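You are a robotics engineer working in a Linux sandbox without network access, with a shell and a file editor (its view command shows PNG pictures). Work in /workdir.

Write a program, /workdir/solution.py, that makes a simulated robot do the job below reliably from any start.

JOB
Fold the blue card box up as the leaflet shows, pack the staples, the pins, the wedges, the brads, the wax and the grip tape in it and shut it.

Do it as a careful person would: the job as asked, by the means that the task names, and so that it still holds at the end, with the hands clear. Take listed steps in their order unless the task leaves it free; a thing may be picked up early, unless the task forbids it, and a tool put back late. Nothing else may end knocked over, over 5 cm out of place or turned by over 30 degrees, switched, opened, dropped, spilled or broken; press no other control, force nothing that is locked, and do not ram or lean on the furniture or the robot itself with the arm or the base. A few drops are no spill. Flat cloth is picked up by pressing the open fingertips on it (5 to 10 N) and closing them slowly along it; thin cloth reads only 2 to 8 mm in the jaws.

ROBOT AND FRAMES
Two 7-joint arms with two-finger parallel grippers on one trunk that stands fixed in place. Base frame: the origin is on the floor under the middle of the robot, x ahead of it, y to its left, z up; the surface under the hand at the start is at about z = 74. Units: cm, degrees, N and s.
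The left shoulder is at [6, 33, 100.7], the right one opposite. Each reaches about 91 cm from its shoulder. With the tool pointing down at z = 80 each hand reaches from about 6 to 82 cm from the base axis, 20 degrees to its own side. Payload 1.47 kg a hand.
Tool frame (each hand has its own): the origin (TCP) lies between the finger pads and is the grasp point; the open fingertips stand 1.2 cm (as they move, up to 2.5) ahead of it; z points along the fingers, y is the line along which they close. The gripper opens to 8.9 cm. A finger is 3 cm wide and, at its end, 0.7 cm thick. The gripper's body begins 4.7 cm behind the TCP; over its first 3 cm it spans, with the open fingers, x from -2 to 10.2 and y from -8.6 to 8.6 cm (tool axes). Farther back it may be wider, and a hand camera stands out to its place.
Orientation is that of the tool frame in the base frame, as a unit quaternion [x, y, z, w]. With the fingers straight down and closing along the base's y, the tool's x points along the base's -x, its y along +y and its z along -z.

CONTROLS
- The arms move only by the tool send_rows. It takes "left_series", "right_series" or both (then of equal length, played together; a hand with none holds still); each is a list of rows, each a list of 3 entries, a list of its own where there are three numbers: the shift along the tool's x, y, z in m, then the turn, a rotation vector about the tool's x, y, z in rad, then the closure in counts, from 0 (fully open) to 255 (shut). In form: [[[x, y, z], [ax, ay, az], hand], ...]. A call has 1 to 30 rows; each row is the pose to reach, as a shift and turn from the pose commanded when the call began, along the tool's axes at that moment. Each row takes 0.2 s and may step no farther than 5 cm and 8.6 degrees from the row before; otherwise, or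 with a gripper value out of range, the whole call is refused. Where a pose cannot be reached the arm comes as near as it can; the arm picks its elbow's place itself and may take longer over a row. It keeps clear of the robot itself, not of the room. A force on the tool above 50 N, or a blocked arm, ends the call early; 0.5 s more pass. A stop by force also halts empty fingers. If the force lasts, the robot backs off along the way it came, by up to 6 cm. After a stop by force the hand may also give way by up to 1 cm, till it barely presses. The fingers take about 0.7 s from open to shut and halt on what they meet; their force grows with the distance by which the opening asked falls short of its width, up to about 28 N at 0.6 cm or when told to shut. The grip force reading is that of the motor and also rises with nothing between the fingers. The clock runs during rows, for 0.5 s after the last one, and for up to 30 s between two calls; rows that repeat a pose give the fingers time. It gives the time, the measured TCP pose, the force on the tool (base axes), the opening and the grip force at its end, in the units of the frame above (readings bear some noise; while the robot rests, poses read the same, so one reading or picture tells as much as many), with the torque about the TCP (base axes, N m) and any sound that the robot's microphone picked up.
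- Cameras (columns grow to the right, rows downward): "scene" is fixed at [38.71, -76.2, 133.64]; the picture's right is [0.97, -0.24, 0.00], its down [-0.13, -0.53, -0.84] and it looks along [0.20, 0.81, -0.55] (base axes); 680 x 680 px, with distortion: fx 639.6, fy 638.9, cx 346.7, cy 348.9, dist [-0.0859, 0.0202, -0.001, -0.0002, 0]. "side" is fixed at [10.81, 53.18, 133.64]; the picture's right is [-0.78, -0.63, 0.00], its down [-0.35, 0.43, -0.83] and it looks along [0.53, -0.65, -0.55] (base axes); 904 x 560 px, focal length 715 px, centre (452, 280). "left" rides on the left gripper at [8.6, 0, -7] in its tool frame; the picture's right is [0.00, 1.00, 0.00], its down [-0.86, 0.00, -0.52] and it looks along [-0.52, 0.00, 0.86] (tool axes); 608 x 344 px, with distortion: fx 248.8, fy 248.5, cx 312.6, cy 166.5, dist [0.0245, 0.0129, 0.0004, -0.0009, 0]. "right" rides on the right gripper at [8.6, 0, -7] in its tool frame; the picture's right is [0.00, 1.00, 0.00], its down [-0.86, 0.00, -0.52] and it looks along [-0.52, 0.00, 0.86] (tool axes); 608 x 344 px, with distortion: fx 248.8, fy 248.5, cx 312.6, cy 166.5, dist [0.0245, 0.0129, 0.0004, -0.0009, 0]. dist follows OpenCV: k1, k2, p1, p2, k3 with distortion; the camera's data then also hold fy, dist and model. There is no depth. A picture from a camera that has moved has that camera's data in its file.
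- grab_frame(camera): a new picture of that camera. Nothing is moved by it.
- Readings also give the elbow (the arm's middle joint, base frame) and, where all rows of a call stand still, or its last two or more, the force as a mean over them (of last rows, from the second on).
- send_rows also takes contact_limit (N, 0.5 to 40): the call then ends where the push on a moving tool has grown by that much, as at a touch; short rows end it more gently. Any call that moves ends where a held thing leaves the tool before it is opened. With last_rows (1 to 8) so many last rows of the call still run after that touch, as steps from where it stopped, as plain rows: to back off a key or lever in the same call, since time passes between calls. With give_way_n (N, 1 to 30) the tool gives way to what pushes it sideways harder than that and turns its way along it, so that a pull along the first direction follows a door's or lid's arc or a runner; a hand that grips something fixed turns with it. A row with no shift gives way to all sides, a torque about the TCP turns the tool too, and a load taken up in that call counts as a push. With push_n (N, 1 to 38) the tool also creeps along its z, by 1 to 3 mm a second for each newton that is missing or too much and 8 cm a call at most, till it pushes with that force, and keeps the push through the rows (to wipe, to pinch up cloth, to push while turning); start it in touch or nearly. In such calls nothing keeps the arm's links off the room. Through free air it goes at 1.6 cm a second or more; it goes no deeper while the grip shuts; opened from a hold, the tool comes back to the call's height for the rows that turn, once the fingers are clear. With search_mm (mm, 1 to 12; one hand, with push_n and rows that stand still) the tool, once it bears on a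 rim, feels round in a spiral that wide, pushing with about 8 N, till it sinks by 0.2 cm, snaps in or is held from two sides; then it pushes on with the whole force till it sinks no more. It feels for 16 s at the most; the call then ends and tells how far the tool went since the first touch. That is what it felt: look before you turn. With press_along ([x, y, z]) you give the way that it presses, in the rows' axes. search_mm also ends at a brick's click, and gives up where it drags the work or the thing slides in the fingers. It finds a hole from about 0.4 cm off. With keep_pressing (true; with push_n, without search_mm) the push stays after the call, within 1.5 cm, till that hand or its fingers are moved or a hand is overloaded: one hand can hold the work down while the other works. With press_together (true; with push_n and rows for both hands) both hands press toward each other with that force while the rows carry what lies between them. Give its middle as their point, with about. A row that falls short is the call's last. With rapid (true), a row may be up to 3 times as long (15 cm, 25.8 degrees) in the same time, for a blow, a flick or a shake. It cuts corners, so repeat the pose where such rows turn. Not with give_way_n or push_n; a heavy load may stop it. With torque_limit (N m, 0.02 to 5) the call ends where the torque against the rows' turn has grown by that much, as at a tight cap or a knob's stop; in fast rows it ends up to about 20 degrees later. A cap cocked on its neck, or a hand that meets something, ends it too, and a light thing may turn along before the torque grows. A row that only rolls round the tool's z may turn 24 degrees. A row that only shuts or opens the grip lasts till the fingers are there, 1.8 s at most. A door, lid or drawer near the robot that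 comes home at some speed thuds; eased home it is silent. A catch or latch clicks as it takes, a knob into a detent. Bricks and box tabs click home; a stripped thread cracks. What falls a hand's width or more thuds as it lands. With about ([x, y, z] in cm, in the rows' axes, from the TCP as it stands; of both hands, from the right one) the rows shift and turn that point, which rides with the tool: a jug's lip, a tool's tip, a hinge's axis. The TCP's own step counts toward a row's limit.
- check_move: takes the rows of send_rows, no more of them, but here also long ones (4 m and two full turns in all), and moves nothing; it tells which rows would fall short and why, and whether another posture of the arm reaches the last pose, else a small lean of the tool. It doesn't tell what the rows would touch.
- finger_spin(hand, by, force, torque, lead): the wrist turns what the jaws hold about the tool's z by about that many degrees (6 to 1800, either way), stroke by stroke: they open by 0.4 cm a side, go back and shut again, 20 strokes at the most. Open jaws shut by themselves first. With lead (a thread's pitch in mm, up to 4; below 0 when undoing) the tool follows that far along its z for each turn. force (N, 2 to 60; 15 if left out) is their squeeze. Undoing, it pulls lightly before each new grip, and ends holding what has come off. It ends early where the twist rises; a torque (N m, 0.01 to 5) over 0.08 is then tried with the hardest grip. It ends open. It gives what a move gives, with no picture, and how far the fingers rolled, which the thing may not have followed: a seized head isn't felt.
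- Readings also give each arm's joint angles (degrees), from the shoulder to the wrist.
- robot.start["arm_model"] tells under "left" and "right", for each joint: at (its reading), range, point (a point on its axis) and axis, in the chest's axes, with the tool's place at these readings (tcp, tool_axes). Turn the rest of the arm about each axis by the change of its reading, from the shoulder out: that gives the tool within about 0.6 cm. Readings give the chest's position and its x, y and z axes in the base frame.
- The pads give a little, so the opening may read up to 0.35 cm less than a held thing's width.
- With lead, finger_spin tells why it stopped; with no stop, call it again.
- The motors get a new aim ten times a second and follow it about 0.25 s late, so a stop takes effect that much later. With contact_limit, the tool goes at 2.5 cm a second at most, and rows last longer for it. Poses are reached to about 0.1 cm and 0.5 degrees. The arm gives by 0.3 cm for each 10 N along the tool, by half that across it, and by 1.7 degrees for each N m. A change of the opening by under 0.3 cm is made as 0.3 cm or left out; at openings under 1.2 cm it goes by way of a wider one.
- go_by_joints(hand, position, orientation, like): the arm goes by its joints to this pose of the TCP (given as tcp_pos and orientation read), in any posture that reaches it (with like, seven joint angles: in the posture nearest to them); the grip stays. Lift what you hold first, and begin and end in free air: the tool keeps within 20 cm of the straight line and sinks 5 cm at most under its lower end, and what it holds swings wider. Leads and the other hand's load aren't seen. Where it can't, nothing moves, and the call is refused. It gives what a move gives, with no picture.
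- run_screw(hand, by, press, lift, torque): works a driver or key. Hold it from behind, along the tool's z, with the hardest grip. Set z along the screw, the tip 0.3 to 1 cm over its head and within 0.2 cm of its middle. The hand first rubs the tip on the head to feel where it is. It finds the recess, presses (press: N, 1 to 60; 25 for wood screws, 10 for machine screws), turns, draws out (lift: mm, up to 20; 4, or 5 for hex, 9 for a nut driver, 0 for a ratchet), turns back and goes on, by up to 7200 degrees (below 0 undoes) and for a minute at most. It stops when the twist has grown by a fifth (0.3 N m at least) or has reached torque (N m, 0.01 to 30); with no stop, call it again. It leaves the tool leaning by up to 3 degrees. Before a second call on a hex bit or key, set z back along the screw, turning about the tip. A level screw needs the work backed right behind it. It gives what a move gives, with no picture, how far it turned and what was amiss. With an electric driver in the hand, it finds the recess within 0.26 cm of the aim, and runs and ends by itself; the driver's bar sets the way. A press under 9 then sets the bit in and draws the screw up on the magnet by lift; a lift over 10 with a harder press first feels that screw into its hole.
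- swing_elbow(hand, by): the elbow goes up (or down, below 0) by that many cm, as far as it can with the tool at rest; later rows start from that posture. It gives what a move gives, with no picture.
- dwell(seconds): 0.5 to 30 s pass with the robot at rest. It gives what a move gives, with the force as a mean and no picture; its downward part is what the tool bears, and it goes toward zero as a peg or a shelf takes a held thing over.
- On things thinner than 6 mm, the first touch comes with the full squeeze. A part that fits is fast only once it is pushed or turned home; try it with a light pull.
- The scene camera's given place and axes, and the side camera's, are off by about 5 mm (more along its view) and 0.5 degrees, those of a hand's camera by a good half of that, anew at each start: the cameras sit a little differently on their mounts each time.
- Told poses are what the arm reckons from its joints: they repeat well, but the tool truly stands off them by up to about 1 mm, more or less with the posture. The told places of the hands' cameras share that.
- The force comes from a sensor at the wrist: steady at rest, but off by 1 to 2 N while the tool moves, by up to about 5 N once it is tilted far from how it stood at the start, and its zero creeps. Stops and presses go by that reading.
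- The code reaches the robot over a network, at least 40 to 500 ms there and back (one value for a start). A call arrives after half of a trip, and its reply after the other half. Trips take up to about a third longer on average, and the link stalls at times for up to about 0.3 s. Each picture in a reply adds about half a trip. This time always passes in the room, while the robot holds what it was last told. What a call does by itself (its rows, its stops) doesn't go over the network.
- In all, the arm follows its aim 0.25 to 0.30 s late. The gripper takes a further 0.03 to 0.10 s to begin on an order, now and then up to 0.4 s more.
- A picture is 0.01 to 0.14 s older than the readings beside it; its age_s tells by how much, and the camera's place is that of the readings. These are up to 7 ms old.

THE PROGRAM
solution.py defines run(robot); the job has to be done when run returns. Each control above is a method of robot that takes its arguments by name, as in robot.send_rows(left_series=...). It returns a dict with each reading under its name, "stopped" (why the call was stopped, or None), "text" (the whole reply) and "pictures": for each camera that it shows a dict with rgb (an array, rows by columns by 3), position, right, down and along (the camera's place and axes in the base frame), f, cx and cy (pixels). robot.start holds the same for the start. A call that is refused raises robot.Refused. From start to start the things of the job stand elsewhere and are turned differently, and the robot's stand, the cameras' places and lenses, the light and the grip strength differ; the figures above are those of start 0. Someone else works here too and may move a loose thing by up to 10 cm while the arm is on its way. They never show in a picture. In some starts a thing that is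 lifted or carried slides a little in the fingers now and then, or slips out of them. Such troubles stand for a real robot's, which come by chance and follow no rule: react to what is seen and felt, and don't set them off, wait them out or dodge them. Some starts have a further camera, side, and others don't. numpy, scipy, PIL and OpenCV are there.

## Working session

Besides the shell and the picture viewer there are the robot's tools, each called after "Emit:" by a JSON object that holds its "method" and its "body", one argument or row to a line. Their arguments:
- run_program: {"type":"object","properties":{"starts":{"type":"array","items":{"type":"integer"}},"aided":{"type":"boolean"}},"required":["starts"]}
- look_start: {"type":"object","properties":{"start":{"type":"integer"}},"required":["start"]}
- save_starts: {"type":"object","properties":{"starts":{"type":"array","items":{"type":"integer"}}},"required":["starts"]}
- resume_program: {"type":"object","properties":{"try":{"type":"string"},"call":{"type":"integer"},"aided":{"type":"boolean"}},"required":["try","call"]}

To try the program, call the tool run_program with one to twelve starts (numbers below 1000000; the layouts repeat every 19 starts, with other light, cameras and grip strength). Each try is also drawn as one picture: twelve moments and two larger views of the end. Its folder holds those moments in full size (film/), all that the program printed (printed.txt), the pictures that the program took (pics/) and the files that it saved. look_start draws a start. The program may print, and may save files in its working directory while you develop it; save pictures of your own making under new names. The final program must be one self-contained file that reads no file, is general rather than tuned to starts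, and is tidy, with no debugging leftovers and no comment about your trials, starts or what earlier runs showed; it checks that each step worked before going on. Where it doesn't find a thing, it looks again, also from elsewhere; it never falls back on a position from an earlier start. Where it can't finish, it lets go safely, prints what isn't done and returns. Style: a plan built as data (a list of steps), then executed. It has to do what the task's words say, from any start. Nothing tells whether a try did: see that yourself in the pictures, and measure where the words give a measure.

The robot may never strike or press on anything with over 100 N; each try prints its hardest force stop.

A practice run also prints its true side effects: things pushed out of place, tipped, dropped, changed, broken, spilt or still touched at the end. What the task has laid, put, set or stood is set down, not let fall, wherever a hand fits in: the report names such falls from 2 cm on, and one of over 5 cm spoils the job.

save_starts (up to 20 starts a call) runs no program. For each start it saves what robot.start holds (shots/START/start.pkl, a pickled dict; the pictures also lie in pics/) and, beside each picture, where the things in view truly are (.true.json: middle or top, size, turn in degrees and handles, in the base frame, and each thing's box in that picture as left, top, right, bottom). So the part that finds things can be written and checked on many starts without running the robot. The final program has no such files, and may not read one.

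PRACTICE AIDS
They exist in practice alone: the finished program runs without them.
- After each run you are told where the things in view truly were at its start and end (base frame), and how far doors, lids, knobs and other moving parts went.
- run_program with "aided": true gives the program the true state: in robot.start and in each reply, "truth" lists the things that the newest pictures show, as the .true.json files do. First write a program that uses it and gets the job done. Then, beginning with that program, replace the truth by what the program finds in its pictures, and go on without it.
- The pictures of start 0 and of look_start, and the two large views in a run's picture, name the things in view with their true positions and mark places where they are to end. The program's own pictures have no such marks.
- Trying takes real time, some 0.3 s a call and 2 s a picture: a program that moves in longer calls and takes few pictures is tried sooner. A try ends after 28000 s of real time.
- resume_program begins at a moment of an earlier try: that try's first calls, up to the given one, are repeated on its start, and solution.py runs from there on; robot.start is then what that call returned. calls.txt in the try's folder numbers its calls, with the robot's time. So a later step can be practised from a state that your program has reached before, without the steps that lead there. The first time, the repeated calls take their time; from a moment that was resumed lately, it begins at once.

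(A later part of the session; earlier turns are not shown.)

```bash
cd /workdir; cat src/a_base.py src/b_rig.py; cat dev/wrap.py; cat dev/b
```

```text
"""Fold the blue card box as its leaflet shows, pack six things in it and shut it.

Lengths are in cm, angles in degrees, forces in N.  Most places are given in the box's frame:
the origin is on the table under the middle of its floor, u points to the lid, v to the left
and w up.  A side is 1 (left) or -1 (right), for the hands as for the flaps.
"""
import math
import re
from collections import namedtuple

import cv2
import numpy as np
from scipy.ndimage import map_coordinates
from scipy.spatial.transform import Rotation

TABLE = 74.0
LEFT, RIGHT = 1, -1
NAME = {LEFT: 'left', RIGHT: 'right'}
X, Y, Z = np.eye(3)


class Failed(Exception):
    """A step did not go as it should."""


# ---------------------------------------------------------------------------- geometry

def unit(vector):
    return vector / np.linalg.norm(vector, axis=-1, keepdims=True)


def cos_sin(angle):
    return math.cos(math.radians(angle)), math.sin(math.radians(angle))


def rot(axis, angle):
    c, s = cos_sin(angle)
    x, y, z = axis
    return c * np.eye(3) + s * np.array([[0, -z, y], [z, 0, -x], [-y, x, 0]]) + (1 - c) * np.outer(axis, axis)


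def rotvec(matrix):
    return Rotation.from_matrix(matrix).as_rotvec()


def from_rotvec(vector):
    return Rotation.from_rotvec(vector).as_matrix()


def lean(turn, du=0, dv=0):
    """The tool orientation `turn` with the wrist leant toward +u and +v by these angles."""
    return rot(Y, du) @ rot(X, -dv) @ turn


# The tool pointing down, named after where its camera stands.
NEAR = np.diag([-1.0, 1.0, -1.0])
FAR = rot(Z, 180) @ NEAR
OUT = {side: rot(Z, -90 * side) @ NEAR for side in NAME}


def swing_and_yaw(turn):
    """Splits a tool orientation into a lean (rotation vector) and a yaw from NEAR."""
    axis = np.cross(-Z, turn[:, 2])
    size = np.linalg.norm(axis)
    swing = axis * math.atan2(size, -turn[2, 2]) / max(size, 1e-9)
    upright = from_rotvec(swing).T @ turn @ NEAR
    return swing, math.degrees(math.atan2(upright[1, 0], upright[0, 0]))


# ---------------------------------------------------------------------------- the arms

# A pose to pass through.  `at` is a point of the fingertips: on the gripping face of `finger`
# (+1 or -1 along the tool's y; 0 is between the two), `edge` cm across it along the tool's x.
Key = namedtuple('Key', 'at turn width finger edge', defaults=(0.0, 0, 0.0))

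WIDTHS = (0, 0.6, 1.2, 1.87, 2.6, 3.69, 4.68, 5.8, 6.81, 7.88, 8.89)
COUNTS = (255, 238, 220, 200, 180, 150, 120, 90, 60, 30, 0)


def fingertip(width, finger=0, edge=0.0):
    """A fingertip point in the tool's frame; the fingers move forward as they close."""
    return np.array([edge, finger * width / 2, math.sqrt(5.5 ** 2 - (width / 2 - 0.9) ** 2) - 3.0])


class Arms:
    """Moves the two hands along keys given in a frame that lies on the table."""

    def __init__(self, robot):
        self.robot = robot
        self.reply, self.sounds = robot.start, ''
        self.load = {}  # The width of the thing that a hand carries.
        self.origin, self.axes = np.array([45.0, 0.0, TABLE]), np.eye(3)
        self.aim = {side: (*self.pose(side), self.width(side)) for side in NAME}
        self.shoulder = {side: np.array(robot.start['chest position']) + [6, 33 * side, 0] for side in NAME}

    def read(self, side, what):
        return np.array(self.reply[f'{NAME[side]}_{what}'], float)

    def pose(self, side):
        return self.read(side, 'tcp_pos'), Rotation.from_quat(self.read(side, 'orientation')).as_matrix()

    def width(self, side):
        return float(self.read(side, 'gripper_width'))

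    def pinching(self, side):
        return self.aim[side][2] < 0.5 and self.width(side) > 0.2

    def force(self, side):
        steady = f'{NAME[side]}_mean force' in self.reply
        return self.read(side, 'mean force' if steady else 'contact_force') @ self.axes

    def local(self, point):
        return (point - self.origin) @ self.axes

    def tip(self, side, finger=0, edge=0.0):
        """Where the fingertips are measured to be."""
        place, turn = self.pose(side)
        return self.local(place + turn @ fingertip(self.width(side), finger, edge))

    def key(self, side, finger=0, edge=0.0):
        """The key that the hand was last told."""
        place, turn, width = self.aim[side]
        return Key(self.local(place + turn @ fingertip(width, finger, edge)), self.axes.T @ turn, width, finger, edge)

    def tool(self, key):
        turn = self.axes @ key.turn
        return self.origin + self.axes @ key.at - turn @ fingertip(*key[2:]), turn, key.width

    def wrist(self, key):
        place, turn, _ = self.tool(key)
        return place - 24.7 * turn[:, 2]

    def spare_reach(self, side, key):
        """How far the arm is from being stretched at this key."""
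        x, y, z = (self.shoulder[side] - self.wrist(key)) @ self.axes @ key.turn
        return 64.9 - math.hypot(math.hypot(x, y) - 7.6, z)

    def spare_room(self, side, key):
        """How far the wrist is from the other arm's shoulder at this key."""
        x, y, _ = self.wrist(key) - self.shoulder[-side]
        return math.hypot(x - 3, y - 6 * side) - 13

    def within_reach(self, side, key):
        """The key, with the wrist leant toward its own shoulder as far as that is needed to reach it."""
        axis = unit(np.cross(self.local(self.shoulder[side]) - key.at, key.turn[:, 2]))
        for angle in range(36):
            leant = key._replace(turn=rot(axis, angle) @ key.turn)
            if min(self.spare_reach(side, leant), self.spare_room(side, leant)) > 1:
                return leant
        raise Failed(f'the {NAME[side]} arm does not reach far enough')

    def bearing(self, side, key):
        """The direction from the shoulder to the wrist at this key."""
        x, y, _ = self.wrist(key) - self.shoulder[side]
        return math.degrees(math.atan2(y, x))

    def wrist_roll(self, side, key):
        """The last joint's angle at this key, roughly; it ends near 175 either way."""
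        return (swing_and_yaw(self.axes @ key.turn)[1] - self.bearing(side, key)) % 360 - 180

    def ease(self, side, key):
        """How far the arm is at this key from being stretched, doubled up or twisted to its end, in cm or so."""
        spare = self.spare_reach(side, key)
        return min(spare, (54 - spare) / 3, (195 - abs(self.wrist_roll(side, key))) / 5)

    def share_out(self, first, second, liked=None):
        """The hand for the key that `first` gives for a side, while the other hand takes that of `second`."""
        ease = {s: min(self.ease(s, first(s)), self.ease(-s, second(-s))) for s in NAME}
        return liked if liked and ease[liked] > 4 else max(NAME, key=ease.get)

    def leg(self, side, start, end, step, turn):
        """Tool poses from one key to the next; a wide turn goes the way that the wrist can."""
        (swing0, yaw0), (swing1, yaw1) = swing_and_yaw(start.turn), swing_and_yaw(end.turn)
        roll = (yaw1 - yaw0 + 180) % 360 - 180
        if abs(roll) > 20:
            roll += 360 * round((self.wrist_roll(side, end) - self.wrist_roll(side, start) - roll) / 360)

        def between(t):
            return self.tool(end._replace(
                at=start.at + t * (np.array(end.at) - start.at), width=start.width + t * (end.width - start.width),
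                turn=from_rotvec(swing0 + t * (swing1 - swing0)) @ rot(Z, yaw0 + t * roll) @ NEAR))

        (place0, turn0, _), (place1, turn1, _) = between(0.45), between(0.55)
        way = max(np.linalg.norm(end.at - start.at), 10 * np.linalg.norm(place1 - place0))
        count = math.ceil(max(1, way / step, 10 * math.degrees(np.linalg.norm(rotvec(turn0.T @ turn1))) / turn))
        return [between((k + 1) / count) for k in range(count)]

    def move(self, goals, step=1.0, turn=7.5, rest=0, **limits):
        """Takes each hand of `goals` through its keys, `step` cm a row at most, then rests some rows."""
        paths = {}
        for side, keys in goals.items():
            paths[side], (place, turned, width) = [], self.aim[side]
            for key in [keys] if isinstance(keys, Key) else keys:
                at = self.local(place + turned @ fingertip(width, key.finger, key.edge))
                start = Key(at, self.axes.T @ turned, width, *key[3:])
                paths[side] += self.leg(side, start, self.within_reach(side, key), step, turn)
                place, turned, width = paths[side][-1]
        length = max(map(len, paths.values())) + rest
        return self.play({side: path + path[-1:] * (length - len(path)) for side, path in paths.items()}, limits)

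    def travel(self, goals, rest=0):
        self.move(goals, step=3.5, rest=rest)

    def play(self, paths, limits):
        """Sends the paths as rows.  Tells whether a touch ended them early."""
        done, length = 0, len(next(iter(paths.values())))
        while done < length:
            series = {}
            for side, path in paths.items():
                place, turn, _ = self.aim[side]
                series[f'{NAME[side]}_series'] = [
                    [((p - place) @ turn / 100).tolist(), rotvec(turn.T @ r).tolist(), round(np.interp(w, WIDTHS, COUNTS))]
                    for p, r, w in path[done:done + 30]]
            self.reply = self.robot.send_rows(**series, **limits)
            self.sounds += str(self.reply.get('heard', ''))
            stop = self.reply['stopped'] or next((key for key in self.reply if 'out of reach' in key), '')
            if not stop:
                done = min(done + 30, length)
                self.aim.update({side: path[done - 1] for side, path in paths.items()})
                continue
            row = re.search(r'row (\d+)', stop)
            done += int(row.group(1)) - 1 if row else 0
            wanted = dict(self.aim)
            wanted.update({side: path[done] for side, path in paths.items()})
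            for side in NAME if 'measured one' in stop else paths:
                self.aim[side] = (*self.pose(side), wanted[side][2])
            if 'left the tool' in stop:
                self.check_load()
                self.move({side: Key(self.local(p + r @ fingertip(w)), self.axes.T @ r, w) for side, (p, r, w) in wanted.items()})
                done += 1
            elif limits and self.reply['stopped'] and 'measured one' not in stop:
                return True
            else:
                raise Failed(stop)
        self.check_load()
        return False

    def check_load(self):
        if any(self.width(side) < width - 0.35 for side, width in self.load.items()):
            self.load = {}
            raise Failed('it has slipped out of the fingers')

    def shift(self, side, by, **how):
        key = self.key(side)
        return self.move({side: key._replace(at=key.at + by)}, **how)

    def press(self, side, force, reach, way=-Z):
        """Moves a hand that way, `reach` cm at most, until it pushes with `force`.  Tells whether it does."""
        free = self.force(side)
        while True:
            missing = force - (free - self.force(side)) @ way
            if missing < 0.15 * force or reach < 0.02:
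                return missing < 0.5 * force
            by = min(reach, max(0.15, missing / 26))
            self.shift(side, by * way, step=0.3, rest=3)
            reach -= by

    def grip(self, side, width, rest=4):
        """Sets the opening with the fingertips kept in place, and returns what it then reads."""
        self.move({side: self.key(side)._replace(width=width)}, step=0.5, rest=rest)
        return self.width(side)

    def wound(self, side):
        """Whether the upper arm's joints have crept far round against each other."""
        first, _, third, *_ = self.read(side, 'joint angles')
        return abs(first + side * self.bearing(side, self.key(side)) - third) > 110

    def unwind(self, side, key):
        """Goes to a key in free air, if it can by the joints, which brings the elbow up again."""
        place, turn, width = self.tool(self.within_reach(side, key._replace(width=self.aim[side][2])))
        posture = [-side * self.bearing(side, key), 0, 0, 125, 0, 50, side * self.wrist_roll(side, key)]
        while True:
            try:
                self.reply = self.robot.go_by_joints(hand=NAME[side], position=place.tolist(), like=posture,
                                                     orientation=Rotation.from_matrix(turn).as_quat().tolist())
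            except self.robot.Refused:
                return self.travel({side: key})
            stop = self.reply['stopped']
            self.aim[side] = (*self.pose(side), width) if stop else (place, turn, width)
            if not stop:
                return
            if 'left the tool' not in stop:
                raise Failed(stop)


# ============================ DEV WRAPPER (not in the final program)
import pickle, glob, time as _time, os, sys, traceback
CFG = dict(verbose=0, pics=1, stop=99, resume=None)
exec(open('/workdir/dev/cfg.py').read())
np.set_printoptions(precision=2, suppress=True, linewidth=200)
import builtins
_log = open('log.txt', 'w')
def print(*a, **k):
    text = ' '.join(map(str, a)); _log.write(text + '\n'); _log.flush()
    if ('INJECTED' in text or text.startswith('   at call')) and CFG.get('faults'): return
    if text.startswith('    #') and CFG['verbose'] < 2: return
    if CFG['verbose'] or not (text.startswith('  [') or 'BOX MOVED' in text or 'heard' in text and 'click' in text): builtins.print(text)
class Proxy:
    def __init__(s, robot):
        s.r, s.start, s.Refused, s.n, s.t, s.truth, s.heard = robot, robot.start, robot.Refused, 0, 0, {}, []
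        s.note(robot.start)
    def note(s, rep):
        s.t = rep.get('time', s.t)
        for t in rep.get('truth', []) or []: s.truth[t['name'].replace('blue card box ', '').replace('lid wing','wing').replace('lid front flap','tuck').replace('lid flap','tuck')] = (s.n, t)
        for t in rep.get('truth', []) or []:
            if 'card box' not in t['name'] and 'centre' in t:
                old = s.__dict__.setdefault('was', {}).get(t['name']); c = np.array(t['centre']); s.was[t['name']] = (s.n, c)
                if old and np.linalg.norm(old[1] - c) > .6 and c[2] < 75.1 and old[1][2] < 75.1: print(f"   {t['name']} moved in calls {old[0]}..{s.n} by", c - old[1])
        b = s.truth.get('blue card box')
        if b and b[0] == s.n:
            b = np.array([*b[1]['centre'], b[1]['yaw'] / 5])
            if 'box' in s.__dict__ and np.abs(b - s.box).max() > CFG.get('moved', 1.2): print(f'   BOX MOVED [{s.n}] t={s.t}', (b - s.box) * [1, 1, 1, 5])
            s.box = b
        if rep.get('heard'): print(f'   heard[{s.n}]', rep['heard'])
        if rep.get('stopped') and CFG['verbose'] and ('left the tool' not in rep['stopped'] or CFG['verbose'] > 1): print(f'   stop[{s.n}]', rep['stopped'][:150])
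        for k in rep:
            if 'out of reach' in k and rep[k] != 'row 1': print(f'   reach[{s.n}]', k, rep[k], rep['left_joint angles'], rep['right_joint angles'])
    def __getattr__(s, name):
        def call(**k):
            s.n += 1
            rep = getattr(s.r, name)(**k); s.note(rep); return rep
        return call
NV = [0]
def overlay(card, v):
    im = np.ascontiguousarray(v.rgb[:, :, ::-1].astype(np.uint8)); fr = panel_frames(card.state)
    for o in outlines(fr, v): cv2.polylines(im, [np.round(np.clip(o,-3000,3000) * 8).astype(np.int32)], True, (0, 255, 255), 1, cv2.LINE_AA, 3)
    if v.camera == 'scene':
        c = v.project(np.array([card.state['x'] + 3, card.state['y'], TABLE + 6]))
        x, y = int(np.clip(c[0] - 152, 0, 680 - 304)), int(np.clip(c[1] - 100, 0, 680 - 172))
        im = cv2.resize(im[y:y + 172, x:x + 304], (608, 344))
    return im
def keep(job, views, tag):
    if not CFG['pics']: return
    NV[0] += 1
    pickle.dump((dict(job.card.state), dict(job.card.mounts), [(v.camera, {**v.picture, 'rgb': cv2.imencode('.png', np.asarray(v.picture['rgb'], np.uint8))[1]}) for v in views],
                 {k: t for k, (n, t) in job.robot.truth.items() if n > job.robot.n - 3}, tag), open(f'p{NV[0]:03d}.pkl', 'wb'))
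    ims = [overlay(job.card, v) for v in views]
    while len(ims) < 3: ims.insert(0, 0 * ims[0])
    im = np.hstack(ims); cv2.putText(im, f'{NV[0]} {tag}', (5, 20), 0, 0.7, (0, 0, 255), 2)
    cv2.imwrite(f'v{NV[0]:03d}.jpg', im)
SH = lambda n: ''.join(w[0] for w in n.split()) if ' ' in n else n
def report(job):
    st, T, n = job.card.state, job.robot.truth, job.robot.n
    out = ''
    b = T.get('blue card box')
    if b and b[0] > n - 4:
        b = b[1]; out += f" err({st['x']-b['centre'][0]:.1f},{st['y']-b['centre'][1]:.1f},{(st['yaw']-b['yaw']-90+180)%360-180:.0f})"
    out += f" at({st['x']:.0f},{st['y']:.0f},{st['yaw']:.0f})"
    for c in CREASES:
        t = T.get(c); t = t[1]['now'] if t and t[0] > n - 4 else None
        if (st[c] > 3 and st[c] != 90) or (t is not None and abs(t - st[c]) > 4): out += f" {SH(c)}={st[c]:.0f}" + (f"/{t:.0f}" if t is not None else '')
    return out
_views, _fit, _look, _glance, _move, _pinch, _grip = Job.views, Card.fit, Job.look, Job.glance, Arms.move, Job.pinch, Arms.grip
LAST = {}
_unwind = Arms.unwind
def unwind(arms, side, key):
    _unwind(arms, side, key)
    if CFG['verbose'] > 1: print('    unwind', NAME[side], arms.read(side, 'joint angles').round())
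Arms.unwind = unwind
def views(job, sides=NAME): LAST['v'] = _views(job, sides); return LAST['v']
def fit(card, *a, **k): LAST['q'] = _fit(card, *a, **k); LAST['s'] = dict(card.state); return LAST['q']
def look(job, *a, **k):
    try: return _look(job, *a, **k)
    finally:
        keep(job, LAST['v'], 'look ' + LAST['step']); print(f"{'  ' if LAST['q'] > .62 else ' ?'}[{job.robot.n} t={job.robot.t:.0f} v{NV[0]}] {LAST['step']}: q={LAST['q']:.2f}" + report(job))
def glance(job, *a, **k):
    bad = True
    try: r = _glance(job, *a, **k); bad = False; return r
    finally:
        if bad or CFG['verbose']:
            keep(job, LAST['v'], 'glance ' + LAST['step'])
            print(f"   glance v{NV[0]} q={LAST['q']:.2f} d=", np.array([LAST['s'][n] - job.card.state[n] for n in ('x', 'y', 'yaw')]))
def move(arms, goals, *a, **k):
    who = sys._getframe(1).f_code.co_name
    if CFG.get('weak_wing') and who == 'fold_wing' and k.get('step') == 0.4:
        CFG['weak_wing'] -= 1; print('   weak wing'); s, ks = next(iter(goals.items())); goals = {s: ks[:2]}
    if who == 'pack' and k.get('step') == 2.5 and k.get('rest') == 3 and CFG.get('drop', {}).get(LAST['step'][9:]):
        at, yaw = CFG['drop'].pop(LAST['step'][9:]); s, ks = next(iter(goals.items())); print('   dropping at', at)
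        _move(arms, {s: [ks[0], ks[1]._replace(at=[*at[:2], 7.2], turn=rot(Z, yaw) @ FAR), ks[1]._replace(at=at, turn=rot(Z, yaw) @ FAR)]}, step=2.5, rest=1)
        load, arms.load = arms.load, {}
        _move(arms, {s: arms.key(s)._replace(width=5)}, rest=3); _move(arms, {s: arms.key(s)._replace(width=ks[1].width)}, rest=3); arms.load = load; arms.check_load()
    r = _move(arms, goals, *a, **k)
    if 1:
        fr = sys._getframe(1)
        while fr.f_code.co_name in ('travel', 'shift', 'grip', 'move', 'press'): fr = fr.f_back
        print(f'    #{arms.robot.n} {fr.f_code.co_name}:{fr.f_lineno}', *(f"{NAME[s][0]} {arms.tip(s)} d{arms.tip(s)-arms.key(s).at} F{arms.force(s).round(0)} w{arms.width(s):.2f} g{float(arms.read(s,'finger_force')):.0f}" for s in NAME))
    if CFG.get('trace'):
        fr = sys._getframe(1)
        while fr.f_code.co_name in ('travel', 'shift', 'grip', 'move', 'push', 'press'): fr = fr.f_back
        if fr.f_code.co_name in CFG['trace']:
            ims = []; n0 = arms.robot.n
            for cam in CFG.get('cams', ['scene']):
                if cam in NAME: cam = NAME[cam]
                v = View(arms.robot.r.grab_frame(camera=cam)['pictures'][cam], cam) if 0 else None
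                rep = arms.robot.grab_frame(camera=cam); v = View(rep['pictures'][cam], cam); im = v.rgb[:, :, ::-1].astype(np.uint8)
                if cam in ('scene', 'side'):
                    c = v.project(arms.origin + arms.axes @ CFG.get('focus', [-7, 0, 4])); x, y = int(np.clip(c[0] - 100, 0, im.shape[1] - 200)), int(np.clip(c[1] - 86, 0, im.shape[0] - 172))
                    im = cv2.resize(im[y:y + 172, x:x + 200], (400, 344), interpolation=cv2.INTER_CUBIC)
                ims.append(im)
            NT[0] += 1; im = np.hstack(ims); cv2.putText(im, f'{NT[0]}', (5, 20), 0, 0.7, (0, 0, 255), 2); cv2.imwrite(f't{NT[0]:03d}.jpg', im)
            T = arms.robot.truth
            print(f'      t{NT[0]}', *(f"{SH(c)}={T[c][1]['now']:.0f}" for c in CREASES if c in T and T[c][0] > n0 and c in CFG.get('show', CREASES)), 'box', arms.local(np.array(T['blue card box'][1]['centre'])).round(1), T['blue card box'][1].get('tilt'))
    return r
NT = [0]
Job.views, Card.fit, Job.look, Job.glance, Arms.move = views, fit, look, glance, move
import random
_play = Arms.play
FAULT = {}
COUNTS_ = dict(fold_side=23, fold_ear=10, fold_front_wall=24, fold_inner_wall=23, seat_tabs=8, fold_back_wall=12, fold_wing=10, fold_tuck=12, turn_back=5, pack=14, shut_lid=18)
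def play(arms, paths, limits):
    if FAULT.get('in') is not None:
        FAULT['in'] -= 1
        if FAULT['in'] < 0:
            FAULT['in'] = None
            n = len(next(iter(paths.values()))); k = RNG.randrange(n) + 1
            _play(arms, {s: p[:k] for s, p in paths.items()}, limits)
            fr = sys._getframe(1)
            while fr.f_code.co_name not in COUNTS_ and fr.f_code.co_name != 'raise_lid' and fr.f_back: fr = fr.f_back
            raise Failed(f'INJECTED {fr.f_code.co_name}:{fr.f_lineno} {k}/{n} [{arms.robot.n}]')
    return _play(arms, paths, limits)
Arms.play = play
_check_look = Job.look
def look2(job, *a, **k):
    FAULT['in'] = None
    return _check_look(job, *a, **k)
Job.look = look2
RNG = random.Random()
_perform = perform
def perform(job, step):
    i = PLAN.index(step); LAST['step'] = step.title.replace('fold the ', '')
    if i >= CFG['stop']: raise SystemExit
    if i and LAST.get('saved') != i:
        LAST['saved'] = i
        d = {k: v for k, v in job.__dict__.items() if k not in ('robot', 'arms', 'card', 'way_back', 'surroundings')}; d['blocked'] = {n: [] for n in THINGS}
        a = {k: v for k, v in job.arms.__dict__.items() if k != 'robot'}; a['reply'] = {k: v for k, v in a['reply'].items() if k != 'pictures'}
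        d['things'] = {n: [tuple(s) for s in v] for n, v in d['things'].items()}
        pickle.dump((i, d, a, job.card.__dict__), open(f'st{job.robot.n}.pkl', 'wb'))
    LAST['n', i] = LAST.get(('n', i), 0) + 1
    if LAST['n', i] > CFG.get('tries', 9): raise SystemExit
    FAULT['in'] = None
    if CFG.get('faults') and LAST['n', i] == 1 and step.action.__name__ in COUNTS_ and RNG.random() < CFG['faults'].get(step.action.__name__, CFG['faults'][0]):
        FAULT['in'] = RNG.randrange(2, COUNTS_[step.action.__name__])
    try: _perform(job, step)
    except Failed: print(f'   at call {job.robot.n}, step from {max(int(f[2:-4]) for f in glob.glob("st*.pkl") + ["st0.pkl"])}, v{NV[0]}:', '>'.join(f'{f.name}:{f.lineno}' for f in traceback.extract_tb(sys.exc_info()[2])[2:])); raise
_run, _Job = run, Job
def run(robot):
    global Job, PLAN
    RNG.seed(str(robot.start['left_tcp_pos']) + str(robot.start['pictures']['scene']['position'] if 'scene' in robot.start.get('pictures', {}) else '') + str(CFG.get('seed')))
    p = Proxy(robot); t0 = _time.time()
    if CFG['resume'] and robot.start.get('time', 1) > 0:
        name, call = CFG['resume']
        i, d, a, c = pickle.load(open(glob.glob(f'/workdir/runs/{name}*/st{call}.pkl')[0], 'rb'))
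        p.start = pickle.load(open('/workdir/shots/0/start.pkl', 'rb')); p.n = call
        job = _Job(p); d['things'] = {n: [Sighting(*s) for s in v] for n, v in d['things'].items()}
        job.__dict__.update(d); job.arms.__dict__.update(a); job.card.__dict__.update(c)
        Job = lambda r: job
        if 'blocked' not in d: i += (i >= 7) + (i >= 14)
        if CFG.get('step'): i = CFG['step']
        if 'first_yaw' not in d: job.first_yaw = c['state']['yaw'] - d['turned']
        if CFG.get('at'):
            p.n = CFG['at']; job.arms.reply = robot.start; job.arms.aim = {s: (*job.arms.pose(s), job.arms.width(s)) for s in NAME}; LAST['step'] = 'relook'
            print(*(f'{NAME[s]} {job.arms.tip(s)} F{job.arms.force(s)} w{job.arms.width(s)}' for s in NAME)); job.let_go(); job.look(likely_angles(PLAN[i].folds))
        full = list(PLAN); PLAN[:i] = [Step(f'skip{k}', lambda job: None) for k in range(i)]
        inner = globals()['perform']
        globals()['perform'] = lambda job, step: None if step.title.startswith('skip') else inner(job, step)
    try: _run(p)
    except SystemExit: pass
    except Exception: traceback.print_exc(file=sys.stdout)
    print('end:', *(f"{SH(c)}={p.truth[c][1]['now']:.0f}" for c in ('back wall', 'lid', 'tuck', 'wall top') if c in p.truth))
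    print(f'calls {p.n} sim {p.t:.0f} real {_time.time()-t0:.0f}')
#!/bin/bash
# usage: dev/b "verbose=1, stop=5"   (dev build)   |   dev/b final
cd /workdir
if [ "$1" = final ]; then cat src/[a-z]_*.py > solution.py; else echo "CFG.update($1)" > dev/cfg.py; cat src/[a-z]_*.py dev/wrap.py > solution.py; fi
python3 -m py_compile solution.py
```

```bash
cd /workdir; cat src/f_fold.py
```

```text
# ---------------------------------------------------------------------------- folding

def find_blank(job):
    """Finds the flat blank and the things, and learns from it how the cameras sit on their mounts."""
    arms, card = job.arms, job.card
    sets = [[View(picture, camera) for camera, picture in job.robot.start['pictures'].items() if camera in card.mounts]]
    for side in sorted(NAME, key=lambda side: side * arms.tip(side)[1]):
        arms.unwind(side, Key([-3, 24 * side, 28], FAR))
    for u, v in ((1, 0), (-8, 10), (6, -10)):
        arms.travel({side: Key([u, v + 14 * side, 30], lean(FAR, du=-31)) for side in NAME}, rest=2)
        sets.append(job.views())
        card.search(sets[-1], 20, 60)
        if card.fit(sets[-1]) > 0.25:
            break
    else:
        raise Failed('the blank is not to be seen')
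    job.settle()
    for keys in ({side: Key([0, 15 * side, 19], lean(FAR, du=-25)) for side in NAME}, {side: watching(side) for side in NAME}):
        arms.travel(keys, rest=2)
        sets.append(job.views())
    card.search(sets[-1], 13, 40)
    card.fit(sets[-1])
    now, still = dict(card.state), []
    for views in sets:
        if card.fit(views) > 0.25 and math.hypot(card.state['x'] - now['x'], card.state['y'] - now['y']) < 1.5:
            still += views
        card.state = dict(now)
    if min(card.fit(still, calibrate=True) for _ in range(2)) < 0.5:
        raise Failed('the blank cannot be made out')
    job.settle()
    job.first_yaw = card.state['yaw']
    job.note_things(still)


def fold_side(job, s):
    """One hand holds the floor down; the other peels the side up by its edge, then bends it far over."""
    arms, upright, slanted = job.arms, lean(FAR, dv=6 * s), lean(FAR, dv=30 * s)
    u = max(np.arange(-4, 4.1, 0.5), key=lambda u: min(1, job.room([(u - 1.5, 15 * s), (u + 1.5, 15 * s), (u, 16 * s)])) - 0.01 * abs(u))
    flat = job.card.state[f'{NAME[s]} side'] < 10

    def finger(v, w, turn=slanted):
        return Key([u, v * s, w], turn, 5, -s)

    def edge(angle, radius):
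        c, si = cos_sin(angle)
        return finger(8.65 + radius * c, 0.05 + radius * si, upright)

    def face(angle):
        c, si = cos_sin(angle)
        return finger(8.65 + 3.5 * c + 0.15 * si, 0.2 + 3.5 * si - 0.15 * c)

    job.approach({s: finger(13.9, 0.8, upright if flat else slanted), -s: Key([u, s, 1.5], lean(FAR, dv=-35 * s))})
    free = arms.force(s)
    follow = job.hold_down(-s, 28)
    if flat:
        job.peel(s, -s * Y, edge, 45, follow)
        arms.move({s: [edge(40, 5), edge(25, 5.5)]}, step=0.6, rest=1)
        follow()
    job.push(s, [finger(14, 0.45), finger(12.6, 0.7), finger(11.3, 1.6), *map(face, range(50, 136, 5))])
    # The ears now come down on the flat card; pushed much harder, they would be bent backward.
    for angle in range(140, 155, 2):
        arms.move({s: face(angle)}, rest=3)
        if np.linalg.norm(arms.force(s) - free) > 7:
            break
    job.robot.dwell(seconds=15)
    arms.move({s: [*map(face, (120, 100, 80, 60)), finger(13, 4), finger(13, 8)]})
    job.lift_off(s, -s)


def fold_ear(job, s, end):
    """Pushes the ear at the front (-1) or back (1) end round and pinches it against its side."""
    arms = job.arms
    gap = 3.05 if end < 0 else 2.35

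    def fingers(u, inner, outer, w=1.1):
        return Key([end * u, inner * s, w], FAR, outer - inner, s)

    if end < 0:
        job.approach({s: fingers(12.4, 12.8, 14.3, 2.3), -s: Key([9.3, -3 * s, 1.3], FAR, 6)})
        job.hold_down(-s, 14)
    else:
        job.approach({s: fingers(12.4, 12.8, 14.3, 2.3), -s: on_front_wall(-s, 6.5, 4)})
        job.pinch(-s, on_front_wall(-s, 1.5, 4), 0.95)
    arms.move({s: [fingers(12.4, 9.9, 11.5, 2.2), fingers(11.9, 7.5, 11, 2.1), fingers(10.3, 5.9, 10.5), fingers(8.1, 4.8, 10.5),
                   fingers(6.5, 4.7, 10.3), fingers(5, 4.7, 9.2), fingers(2.2, 4.9, 8.9)]}, step=0.6, rest=1)
    arms.move({s: fingers(2.2, 8.85 - gap, 8.85)}, step=0.5, rest=8)
    arms.move({s: [fingers(3, 4.5, 10), fingers(4.5, 2, 10), fingers(4.5, 2, 10, 3)]}, step=0.7)
    job.lift_off(s)
    arms.travel({s: raised(fingers(4.5, 12, 14), 14)})
    job.lift_off(-s)


def across(side, u, w, slant, width, finger, out=0):
    """The near (-1) or the far (1) finger of a hand that closes along u and leans toward the robot."""
    return Key([u, out * side, w], lean(OUT[-side], du=-slant), width, -finger * side)


def floor_holder(side):
    return Key([5, 0.5 * side, 1.7], lean(FAR, du=12, dv=20 * side))


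def wall_folder(job):
    return job.arms.share_out(lambda side: across(side, -15, 7, 45, 4, 1), floor_holder)


def fold_front_wall(job):
    """Curls the inner wall up by its edge, which lets a finger under it to push the wall up."""
    arms, s = job.arms, wall_folder(job)

    def edge(angle, radius):
        c, si = cos_sin(angle)
        return across(s, -11.75 - radius * c, 0.05 + radius * si, 6, 7, -1)

    def under(u, w):
        return across(s, u, w, 35, 5, -1)

    def face(angle, radius=3.6):
        c, si = cos_sin(angle)
        return under(-6.9 - radius * c - 0.15 * si, 0.15 + radius * si - 0.15 * c)

    flat = sum(job.card.state[crease] for crease in ('front wall', 'wall top', 'inner wall')) < 10
    job.approach({s: raised(edge(0, 5.7), 0.8) if flat else under(-17.8, 0.8), -s: floor_holder(-s)})
    follow = job.hold_down(-s, 28)
    if flat:
        job.peel(s, X, edge, 75, follow)
        arms.move({s: [edge(62, 5.2), edge(45, 5.6), edge(28, 6.2)]}, step=0.6, rest=1)
        follow()
    job.push(s, [under(-17.8, 0.5), under(-12.3, 0.5), under(-11.5, 0.9), face(25, 4.2), face(40, 3.8), *map(face, range(55, 96, 10))])
    arms.move({s: [face(70), face(45), under(-12, 2.5), under(-15, 4), under(-16, 10)]})
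    job.lift_off(s, -s)


def fold_inner_wall(job):
    """Rolls the inner wall over the ears and holds it upright while the other hand presses its tabs home."""
    arms, s = job.arms, wall_folder(job)

    def finger(u, w, slant=45, width=5.4):
        return across(s, u, w, slant, width, 1, 4.6)

    def rolled(angle):
        """The far finger is on the inner wall at this angle to the table, and the near one backs the front wall."""
        (c, si), slant = cos_sin(angle), np.interp(angle, (-85, -55, 0, 45), (0, 18, 25, 45))
        return finger(-6.3 + 3.4 * c, 5.1 + 3.4 * si, slant, (0.9 + 3.4 * c) / cos_sin(slant)[0])

    def presser(u, v, w):
        return Key([u, -v * s, w], lean(OUT[-s], dv=-35 * s), 0, 0, 1.5)

    job.approach({s: finger(-15, 6.3), -s: floor_holder(-s)})
    follow = job.hold_down(-s, 20)
    job.push(s, [finger(-11, 6.3), finger(-8, 6.8), finger(-5.8, 7.3)])
    for angles in ((45, 30, 15, 0), (-15, -30, -45), (-60, -75, -85)):
        follow()
        arms.move({s: [*map(rolled, angles)]}, step=0.4, rest=2)
    arms.move({s: across(s, -6.6, 1.7, 0, 1.2, 0, 4.6)}, rest=2)
    arms.grip(s, 0)
    job.lift_off(-s)
    arms.travel({-s: [presser(2, 8, 11), presser(-6.45, 8, 9), presser(-6.45, 7.2, 6)]}, rest=3)
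    arms.sounds = ''
    if not arms.press(-s, 26, 2.5):
        raise Failed('the front wall is not under the fingers')
    arms.press(s, 28, 1.3)
    arms.press(-s, 10, 0.8)
    if 'click' not in arms.sounds:
        arms.grip(s, 1.3)
        arms.move({s: raised(arms.key(s), 2.3)}, rest=2)
        arms.grip(s, 0)
        arms.press(s, 36, 1.9)
    arms.move({-s: presser(-6.45, 7.2, 6), s: raised(arms.key(s), arms.tip(s)[2])}, step=0.5, rest=1)
    arms.grip(s, 4)
    arms.travel({-s: presser(-4, 14, 14)})
    job.lift_off(s)


def press_wall_top(job, s):
    """Presses on the double front wall over each of its tabs."""
    arms = job.arms
    for v in (4.6, -4.6):
        arms.move({s: [raised(arms.key(s), 6.5), Key([-7.5, v, 6.5], FAR), Key([-7.5, v, 5.6], FAR)]}, step=1.5, rest=3)
        if not arms.press(s, 25, 2.2):
            raise Failed('the front wall is not under the fingers')
    job.lift_off(s)


def seat_tabs(job):
    """Presses the tabs all the way into their slots; they rise a little whenever the wall is pinched."""
    s = max(NAME, key=lambda side: job.arms.ease(side, Key([-7.5, 0, 5], FAR)))
    job.approach({s: Key([-7.5, 4.6, 6.5], FAR)})
    press_wall_top(job, s)


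def behind_lid(angle, up, v, behind, tilt=0):
    """A point behind the straight back wall and lid at this angle to the table, `up` cm from their crease."""
    (c, s), (ct, st) = cos_sin(angle), cos_sin(tilt)
    return np.array([-7.05 + 13.95 * ct - 0.15 * st + (up + 4.8) * c + behind * s, v,
                     13.95 * st + 0.15 * ct + (up + 4.8) * s - behind * c])


def turn_box(job, sides, angle):
    """Turns the box on the spot, with the hands that hold it."""
    keys = {side: job.arms.key(side) for side in sides}
    turns = [rot(Z, part) for part in np.linspace(0, angle, 16)]
    job.arms.move({side: [key._replace(at=turn @ key.at, turn=turn @ key.turn) for turn in turns]
                   for side, key in keys.items()}, step=3, rest=2)
    job.card.state['yaw'] += angle
    job.settle()


def raise_lid(job, s):
    """The other hand tips the box up by its front, so that hand s gets under the lid and swings it up."""
    arms, state = job.arms, job.card.state
    rest, tilt = state['back wall'], 18 if state['back wall'] < 18 else 0
    v = s * (6.2 + 3.95 * max(0, cos_sin(state[f'{NAME[s]} wing'])[0]))

    def finger(angle, behind, slant, width, tilt=0, v=v):
        return Key(behind_lid(angle, 6.5, v, behind, tilt), lean(OUT[s], dv=slant * s), width, s, -1.5)

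    job.approach({-s: on_front_wall(-s, 6.5, 4)})
    job.pinch(-s, on_front_wall(-s, 1.5, 4), 0.95)
    start = finger(rest + tilt, 3.3, 40, 7, tilt)
    arms.travel({-s: [on_front_wall(-s, 1.5, 0, t) for t in np.linspace(0, tilt, 7)],
                 s: [watching(s, 17), start._replace(at=[start.at[0], 17 * s, 14])]})
    arms.move({s: [start._replace(at=start.at + [0, 4.5 * s, 0]), start]}, rest=1)
    shares = np.linspace(0, 1, 12)
    arms.move({-s: [on_front_wall(-s, 1.5, 0, tilt * (1 - t)) for t in shares],
               s: [finger(50 * t + (rest + tilt) * (1 - t), 2.5 - 1.3 * t, 40 + 10 * t, 7, tilt * (1 - t)) for t in shares]}, step=3, rest=1)
    arms.move({s: [finger(50 + 47 * t, 1.2 - 1.05 * t, 50, 7 - 2.2 * t) for t in shares]}, rest=8)
    arms.move({s: [Key([7, v - 0.65 * s, 14.5], lean(OUT[s], dv=40 * s), 4.8, s, -1.5),
                   Key([7, 7.5 * s, 17], lean(OUT[s], dv=30 * s), 4.8, s, -1.5),
                   Key([7, 4.8 * s, 16.4], lean(OUT[s], dv=30 * s), 4.8, s)]}, rest=1)
    arms.move({s: on_lid_edge(s, 0)._replace(finger=s)}, step=0.3, rest=6)
    job.pinch(s, on_lid_edge(s, 0), 0.4)
    job.lid_hand = s
    job.card.state.update({'back wall': 82, 'lid': 8, 'tuck': 0})
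    if abs(state['yaw']) > 12:
        # Both arms can work on the lid only while it roughly faces the robot.
        turn_box(job, NAME, math.copysign(5, state['yaw']) - state['yaw'])
    job.lift_off(-s)


def leave_lid(job, s):
    job.arms.grip(s, 4, rest=3)
    job.arms.move({s: [on_lid_edge(s, 4)._replace(at=at) for at in ([6.9, 9 * s, 23.5], [6.9, 15 * s, 22])]}, step=2)


def hold_lid(job, s):
    """Sees to it that hand s is the one that holds the lid upright."""
    if job.lid_hand is None:
        raise_lid(job, s)
    elif job.lid_hand != s:
        job.arms.travel({s: [on_lid_edge(s, 4)._replace(at=at) for at in ([6.9, 15 * s, 22], [6.9, 9 * s, 23.5])]})
        job.pinch(s, on_lid_edge(s, 4), 0.4)
        job.lid_hand = s
        leave_lid(job, -s)


def fold_back_wall(job):
    raise_lid(job, job.arms.share_out(lambda side: Key([18, 10 * side, 2], lean(OUT[side], dv=40 * side)),
                                      lambda side: on_front_wall(side, 1.5, 0, 18), RIGHT))


def fold_wing(job, s):
    """Sweeps a wing in and pinches it against the lid, which the other hand holds."""
    arms = job.arms
    hold_lid(job, -s)
    turn = lean(OUT[s], dv=60 * s)

    def finger(u, v, width, w=12.45):
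        return Key([u, v * s, w], turn, width, -s, -1.5)

    def swept(angle):
        c, si = cos_sin(angle)
        radius, behind = np.interp(angle, (80, 110), (3, 3.5)), 0.7 * abs(c) - 0.45
        return finger(6.9 - radius * si + behind * c, 8.15 + radius * c + behind * si, 0)

    arms.unwind(s, finger(0, 18, 0, 18))
    arms.travel({s: [finger(4, 16, 0, 17.5), finger(10, 15, 0), finger(10, 11.15, 0)]})
    arms.move({s: [*map(swept, range(0, 136, 9))]}, step=0.5, rest=2)
    arms.move({s: [*map(swept, (110, 90, 70)), finger(4, 11.5, 0), finger(4.1, 11.5, 3.6)]}, rest=3)
    arms.move({s: [finger(4.1, 7.5, 3.6), finger(4.2, 6.5, 3.1), finger(4.4, 4.3, 2.7), finger(5.55, 4.3, 1.5)]}, step=0.4, rest=8)
    arms.move({s: [finger(3.5, 4.3, 4), finger(1.5, 5.5, 6.5)]}, step=0.6, rest=1)
    arms.move({s: finger(1.5, 14, 6.5, 16.5)}, step=2)


def fold_tuck(job):
    """Takes the tuck in the fingers and turns it over while the lid sinks back."""
    arms = job.arms
    # A wing that has sprung partly out again shows only once the lid leans back.
    for side in [side for side in NAME if not job.lid_hand and job.card.state[f'{NAME[side]} wing'] < 78]:
        fold_wing(job, side)
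        job.look({f'{NAME[side]} wing': 91})

    def on_tuck(angle, fold, width=0, out=1.5, finger=0, side=None):
        swing, side = rot(Y, 90 - angle - fold), side or s
        return Key(behind_lid(angle, 12.75, 0, 0) + swing @ [0, 3.5 * side, out], swing @ lean(OUT[side], dv=30 * side), width, finger)

    s = arms.share_out(lambda side: on_tuck(36, 105, side=side), lambda side: on_front_wall(side, 1.5, 0), job.lid_hand)
    hold_lid(job, s)
    arms.travel({-s: [on_front_wall(-s, 16, 4)._replace(at=[-6.6, -10 * s, 16]), on_front_wall(-s, 7, 4)]})
    job.pinch(-s, on_front_wall(-s, 1.5, 4), 0.95)
    arms.move({s: [on_lid_edge(s, 1.8)._replace(finger=s), on_tuck(90, 0, 1.8, finger=s)]}, step=0.5, rest=1)
    arms.move({s: on_tuck(90, 0)}, step=0.4, rest=4)
    job.pinch(s, on_tuck(90, 0), 0.4)
    arms.move({s: [on_tuck(90 - 54 * t, 105 * t) for t in np.linspace(0, 1, 16)]}, rest=2)
    arms.move({s: [on_tuck(36 + 10 * t, 105 - 45 * t) for t in np.linspace(0, 1, 6)]}, rest=1)
    arms.grip(s, 4, rest=3)
    job.lid_hand = None
    away = on_tuck(46, 60, 4, 7)
    arms.move({s: [away, away._replace(at=[12, 17 * s, 22])]}, step=1.5)
    job.lift_off(-s)


def turn_back(job):
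    """Turns the box back to how it lay, so that its lid hangs over none of the things."""
    angle = job.first_yaw - job.card.state['yaw']
    if abs(angle) > 5:
        s = max(NAME, key=lambda side: job.arms.ease(side, on_front_wall(side, 1.5, 0)))
        job.approach({s: on_front_wall(s, 6.5, 4)})
        job.pinch(s, on_front_wall(s, 1.5, 4), 0.95)
        turn_box(job, [s], angle)
        job.lift_off(s)
```

```bash
cd /workdir; ls runs | tail -15; ls runs/073_start73; cat runs/073_start73/printed.txt; sed -n '560,590p' runs/073_start73/calls.txt | cut -c1-250; cat runs/073_start74/printed.txt; cat runs/073_start75/printed.txt
```

```text
072_start67
072_start69
072_start70
073_start57
073_start58
073_start73
073_start74
073_start75
073_start76
073_start77
073_start78
073_start79
073_start80
073_start81
073_start82
calls.txt
film
film.png
pics
printed.txt
solution.py
Trouble in "shut the lid": stopped in row 4 (right hand): the force on the tool passed its limit at 50 N (the readings are from after the stop); the commanded pose is now the measured one
The box is folded, packed and shut.
560 1129.9 s send_rows
561 1132.5 s send_rows
562 1135.6 s send_rows
563 1138.2 s send_rows
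564 1145.0 s send_rows
565 1147.6 s send_rows
566 1151.5 s send_rows
567 1153.1 s send_rows
568 1163.8 s dwell
569 1166.5 s send_rows
570 1168.7 s send_rows
571 1170.5 s send_rows
572 1172.1 s send_rows
573 1175.4 s send_rows
574 1177.6 s send_rows
575 1179.0 s send_rows
576 1181.8 s send_rows
577 1186.5 s send_rows
578 1186.7 s grab_frame
579 1187.0 s grab_frame
580 1187.3 s grab_frame
581 1191.5 s go_by_joints
582 1196.6 s go_by_joints
583 1198.4 s send_rows
584 1198.6 s grab_frame
585 1198.9 s grab_frame
586 1199.3 s grab_frame
587 1201.9 s send_rows
588 1203.7 s send_rows
589 1207.2 s send_rows
590 1211.2 s send_rows
Trouble in "fold the tuck in": the tuck is at 45 degrees
Trouble in "fold the tuck in": the tuck is at 42 degrees
The box is folded, packed and shut.
Trouble in "pack the brads": the brads is not seen in its place
Trouble in "pack the brads": the brads cannot be found
Trouble in "pack the brads": the brads cannot be found
Trouble in "pack the brads": the brads cannot be found
Trouble in "pack the brads": the brads cannot be found
Not done: pack the brads; pack the wax; pack the grip tape; shut the lid
```

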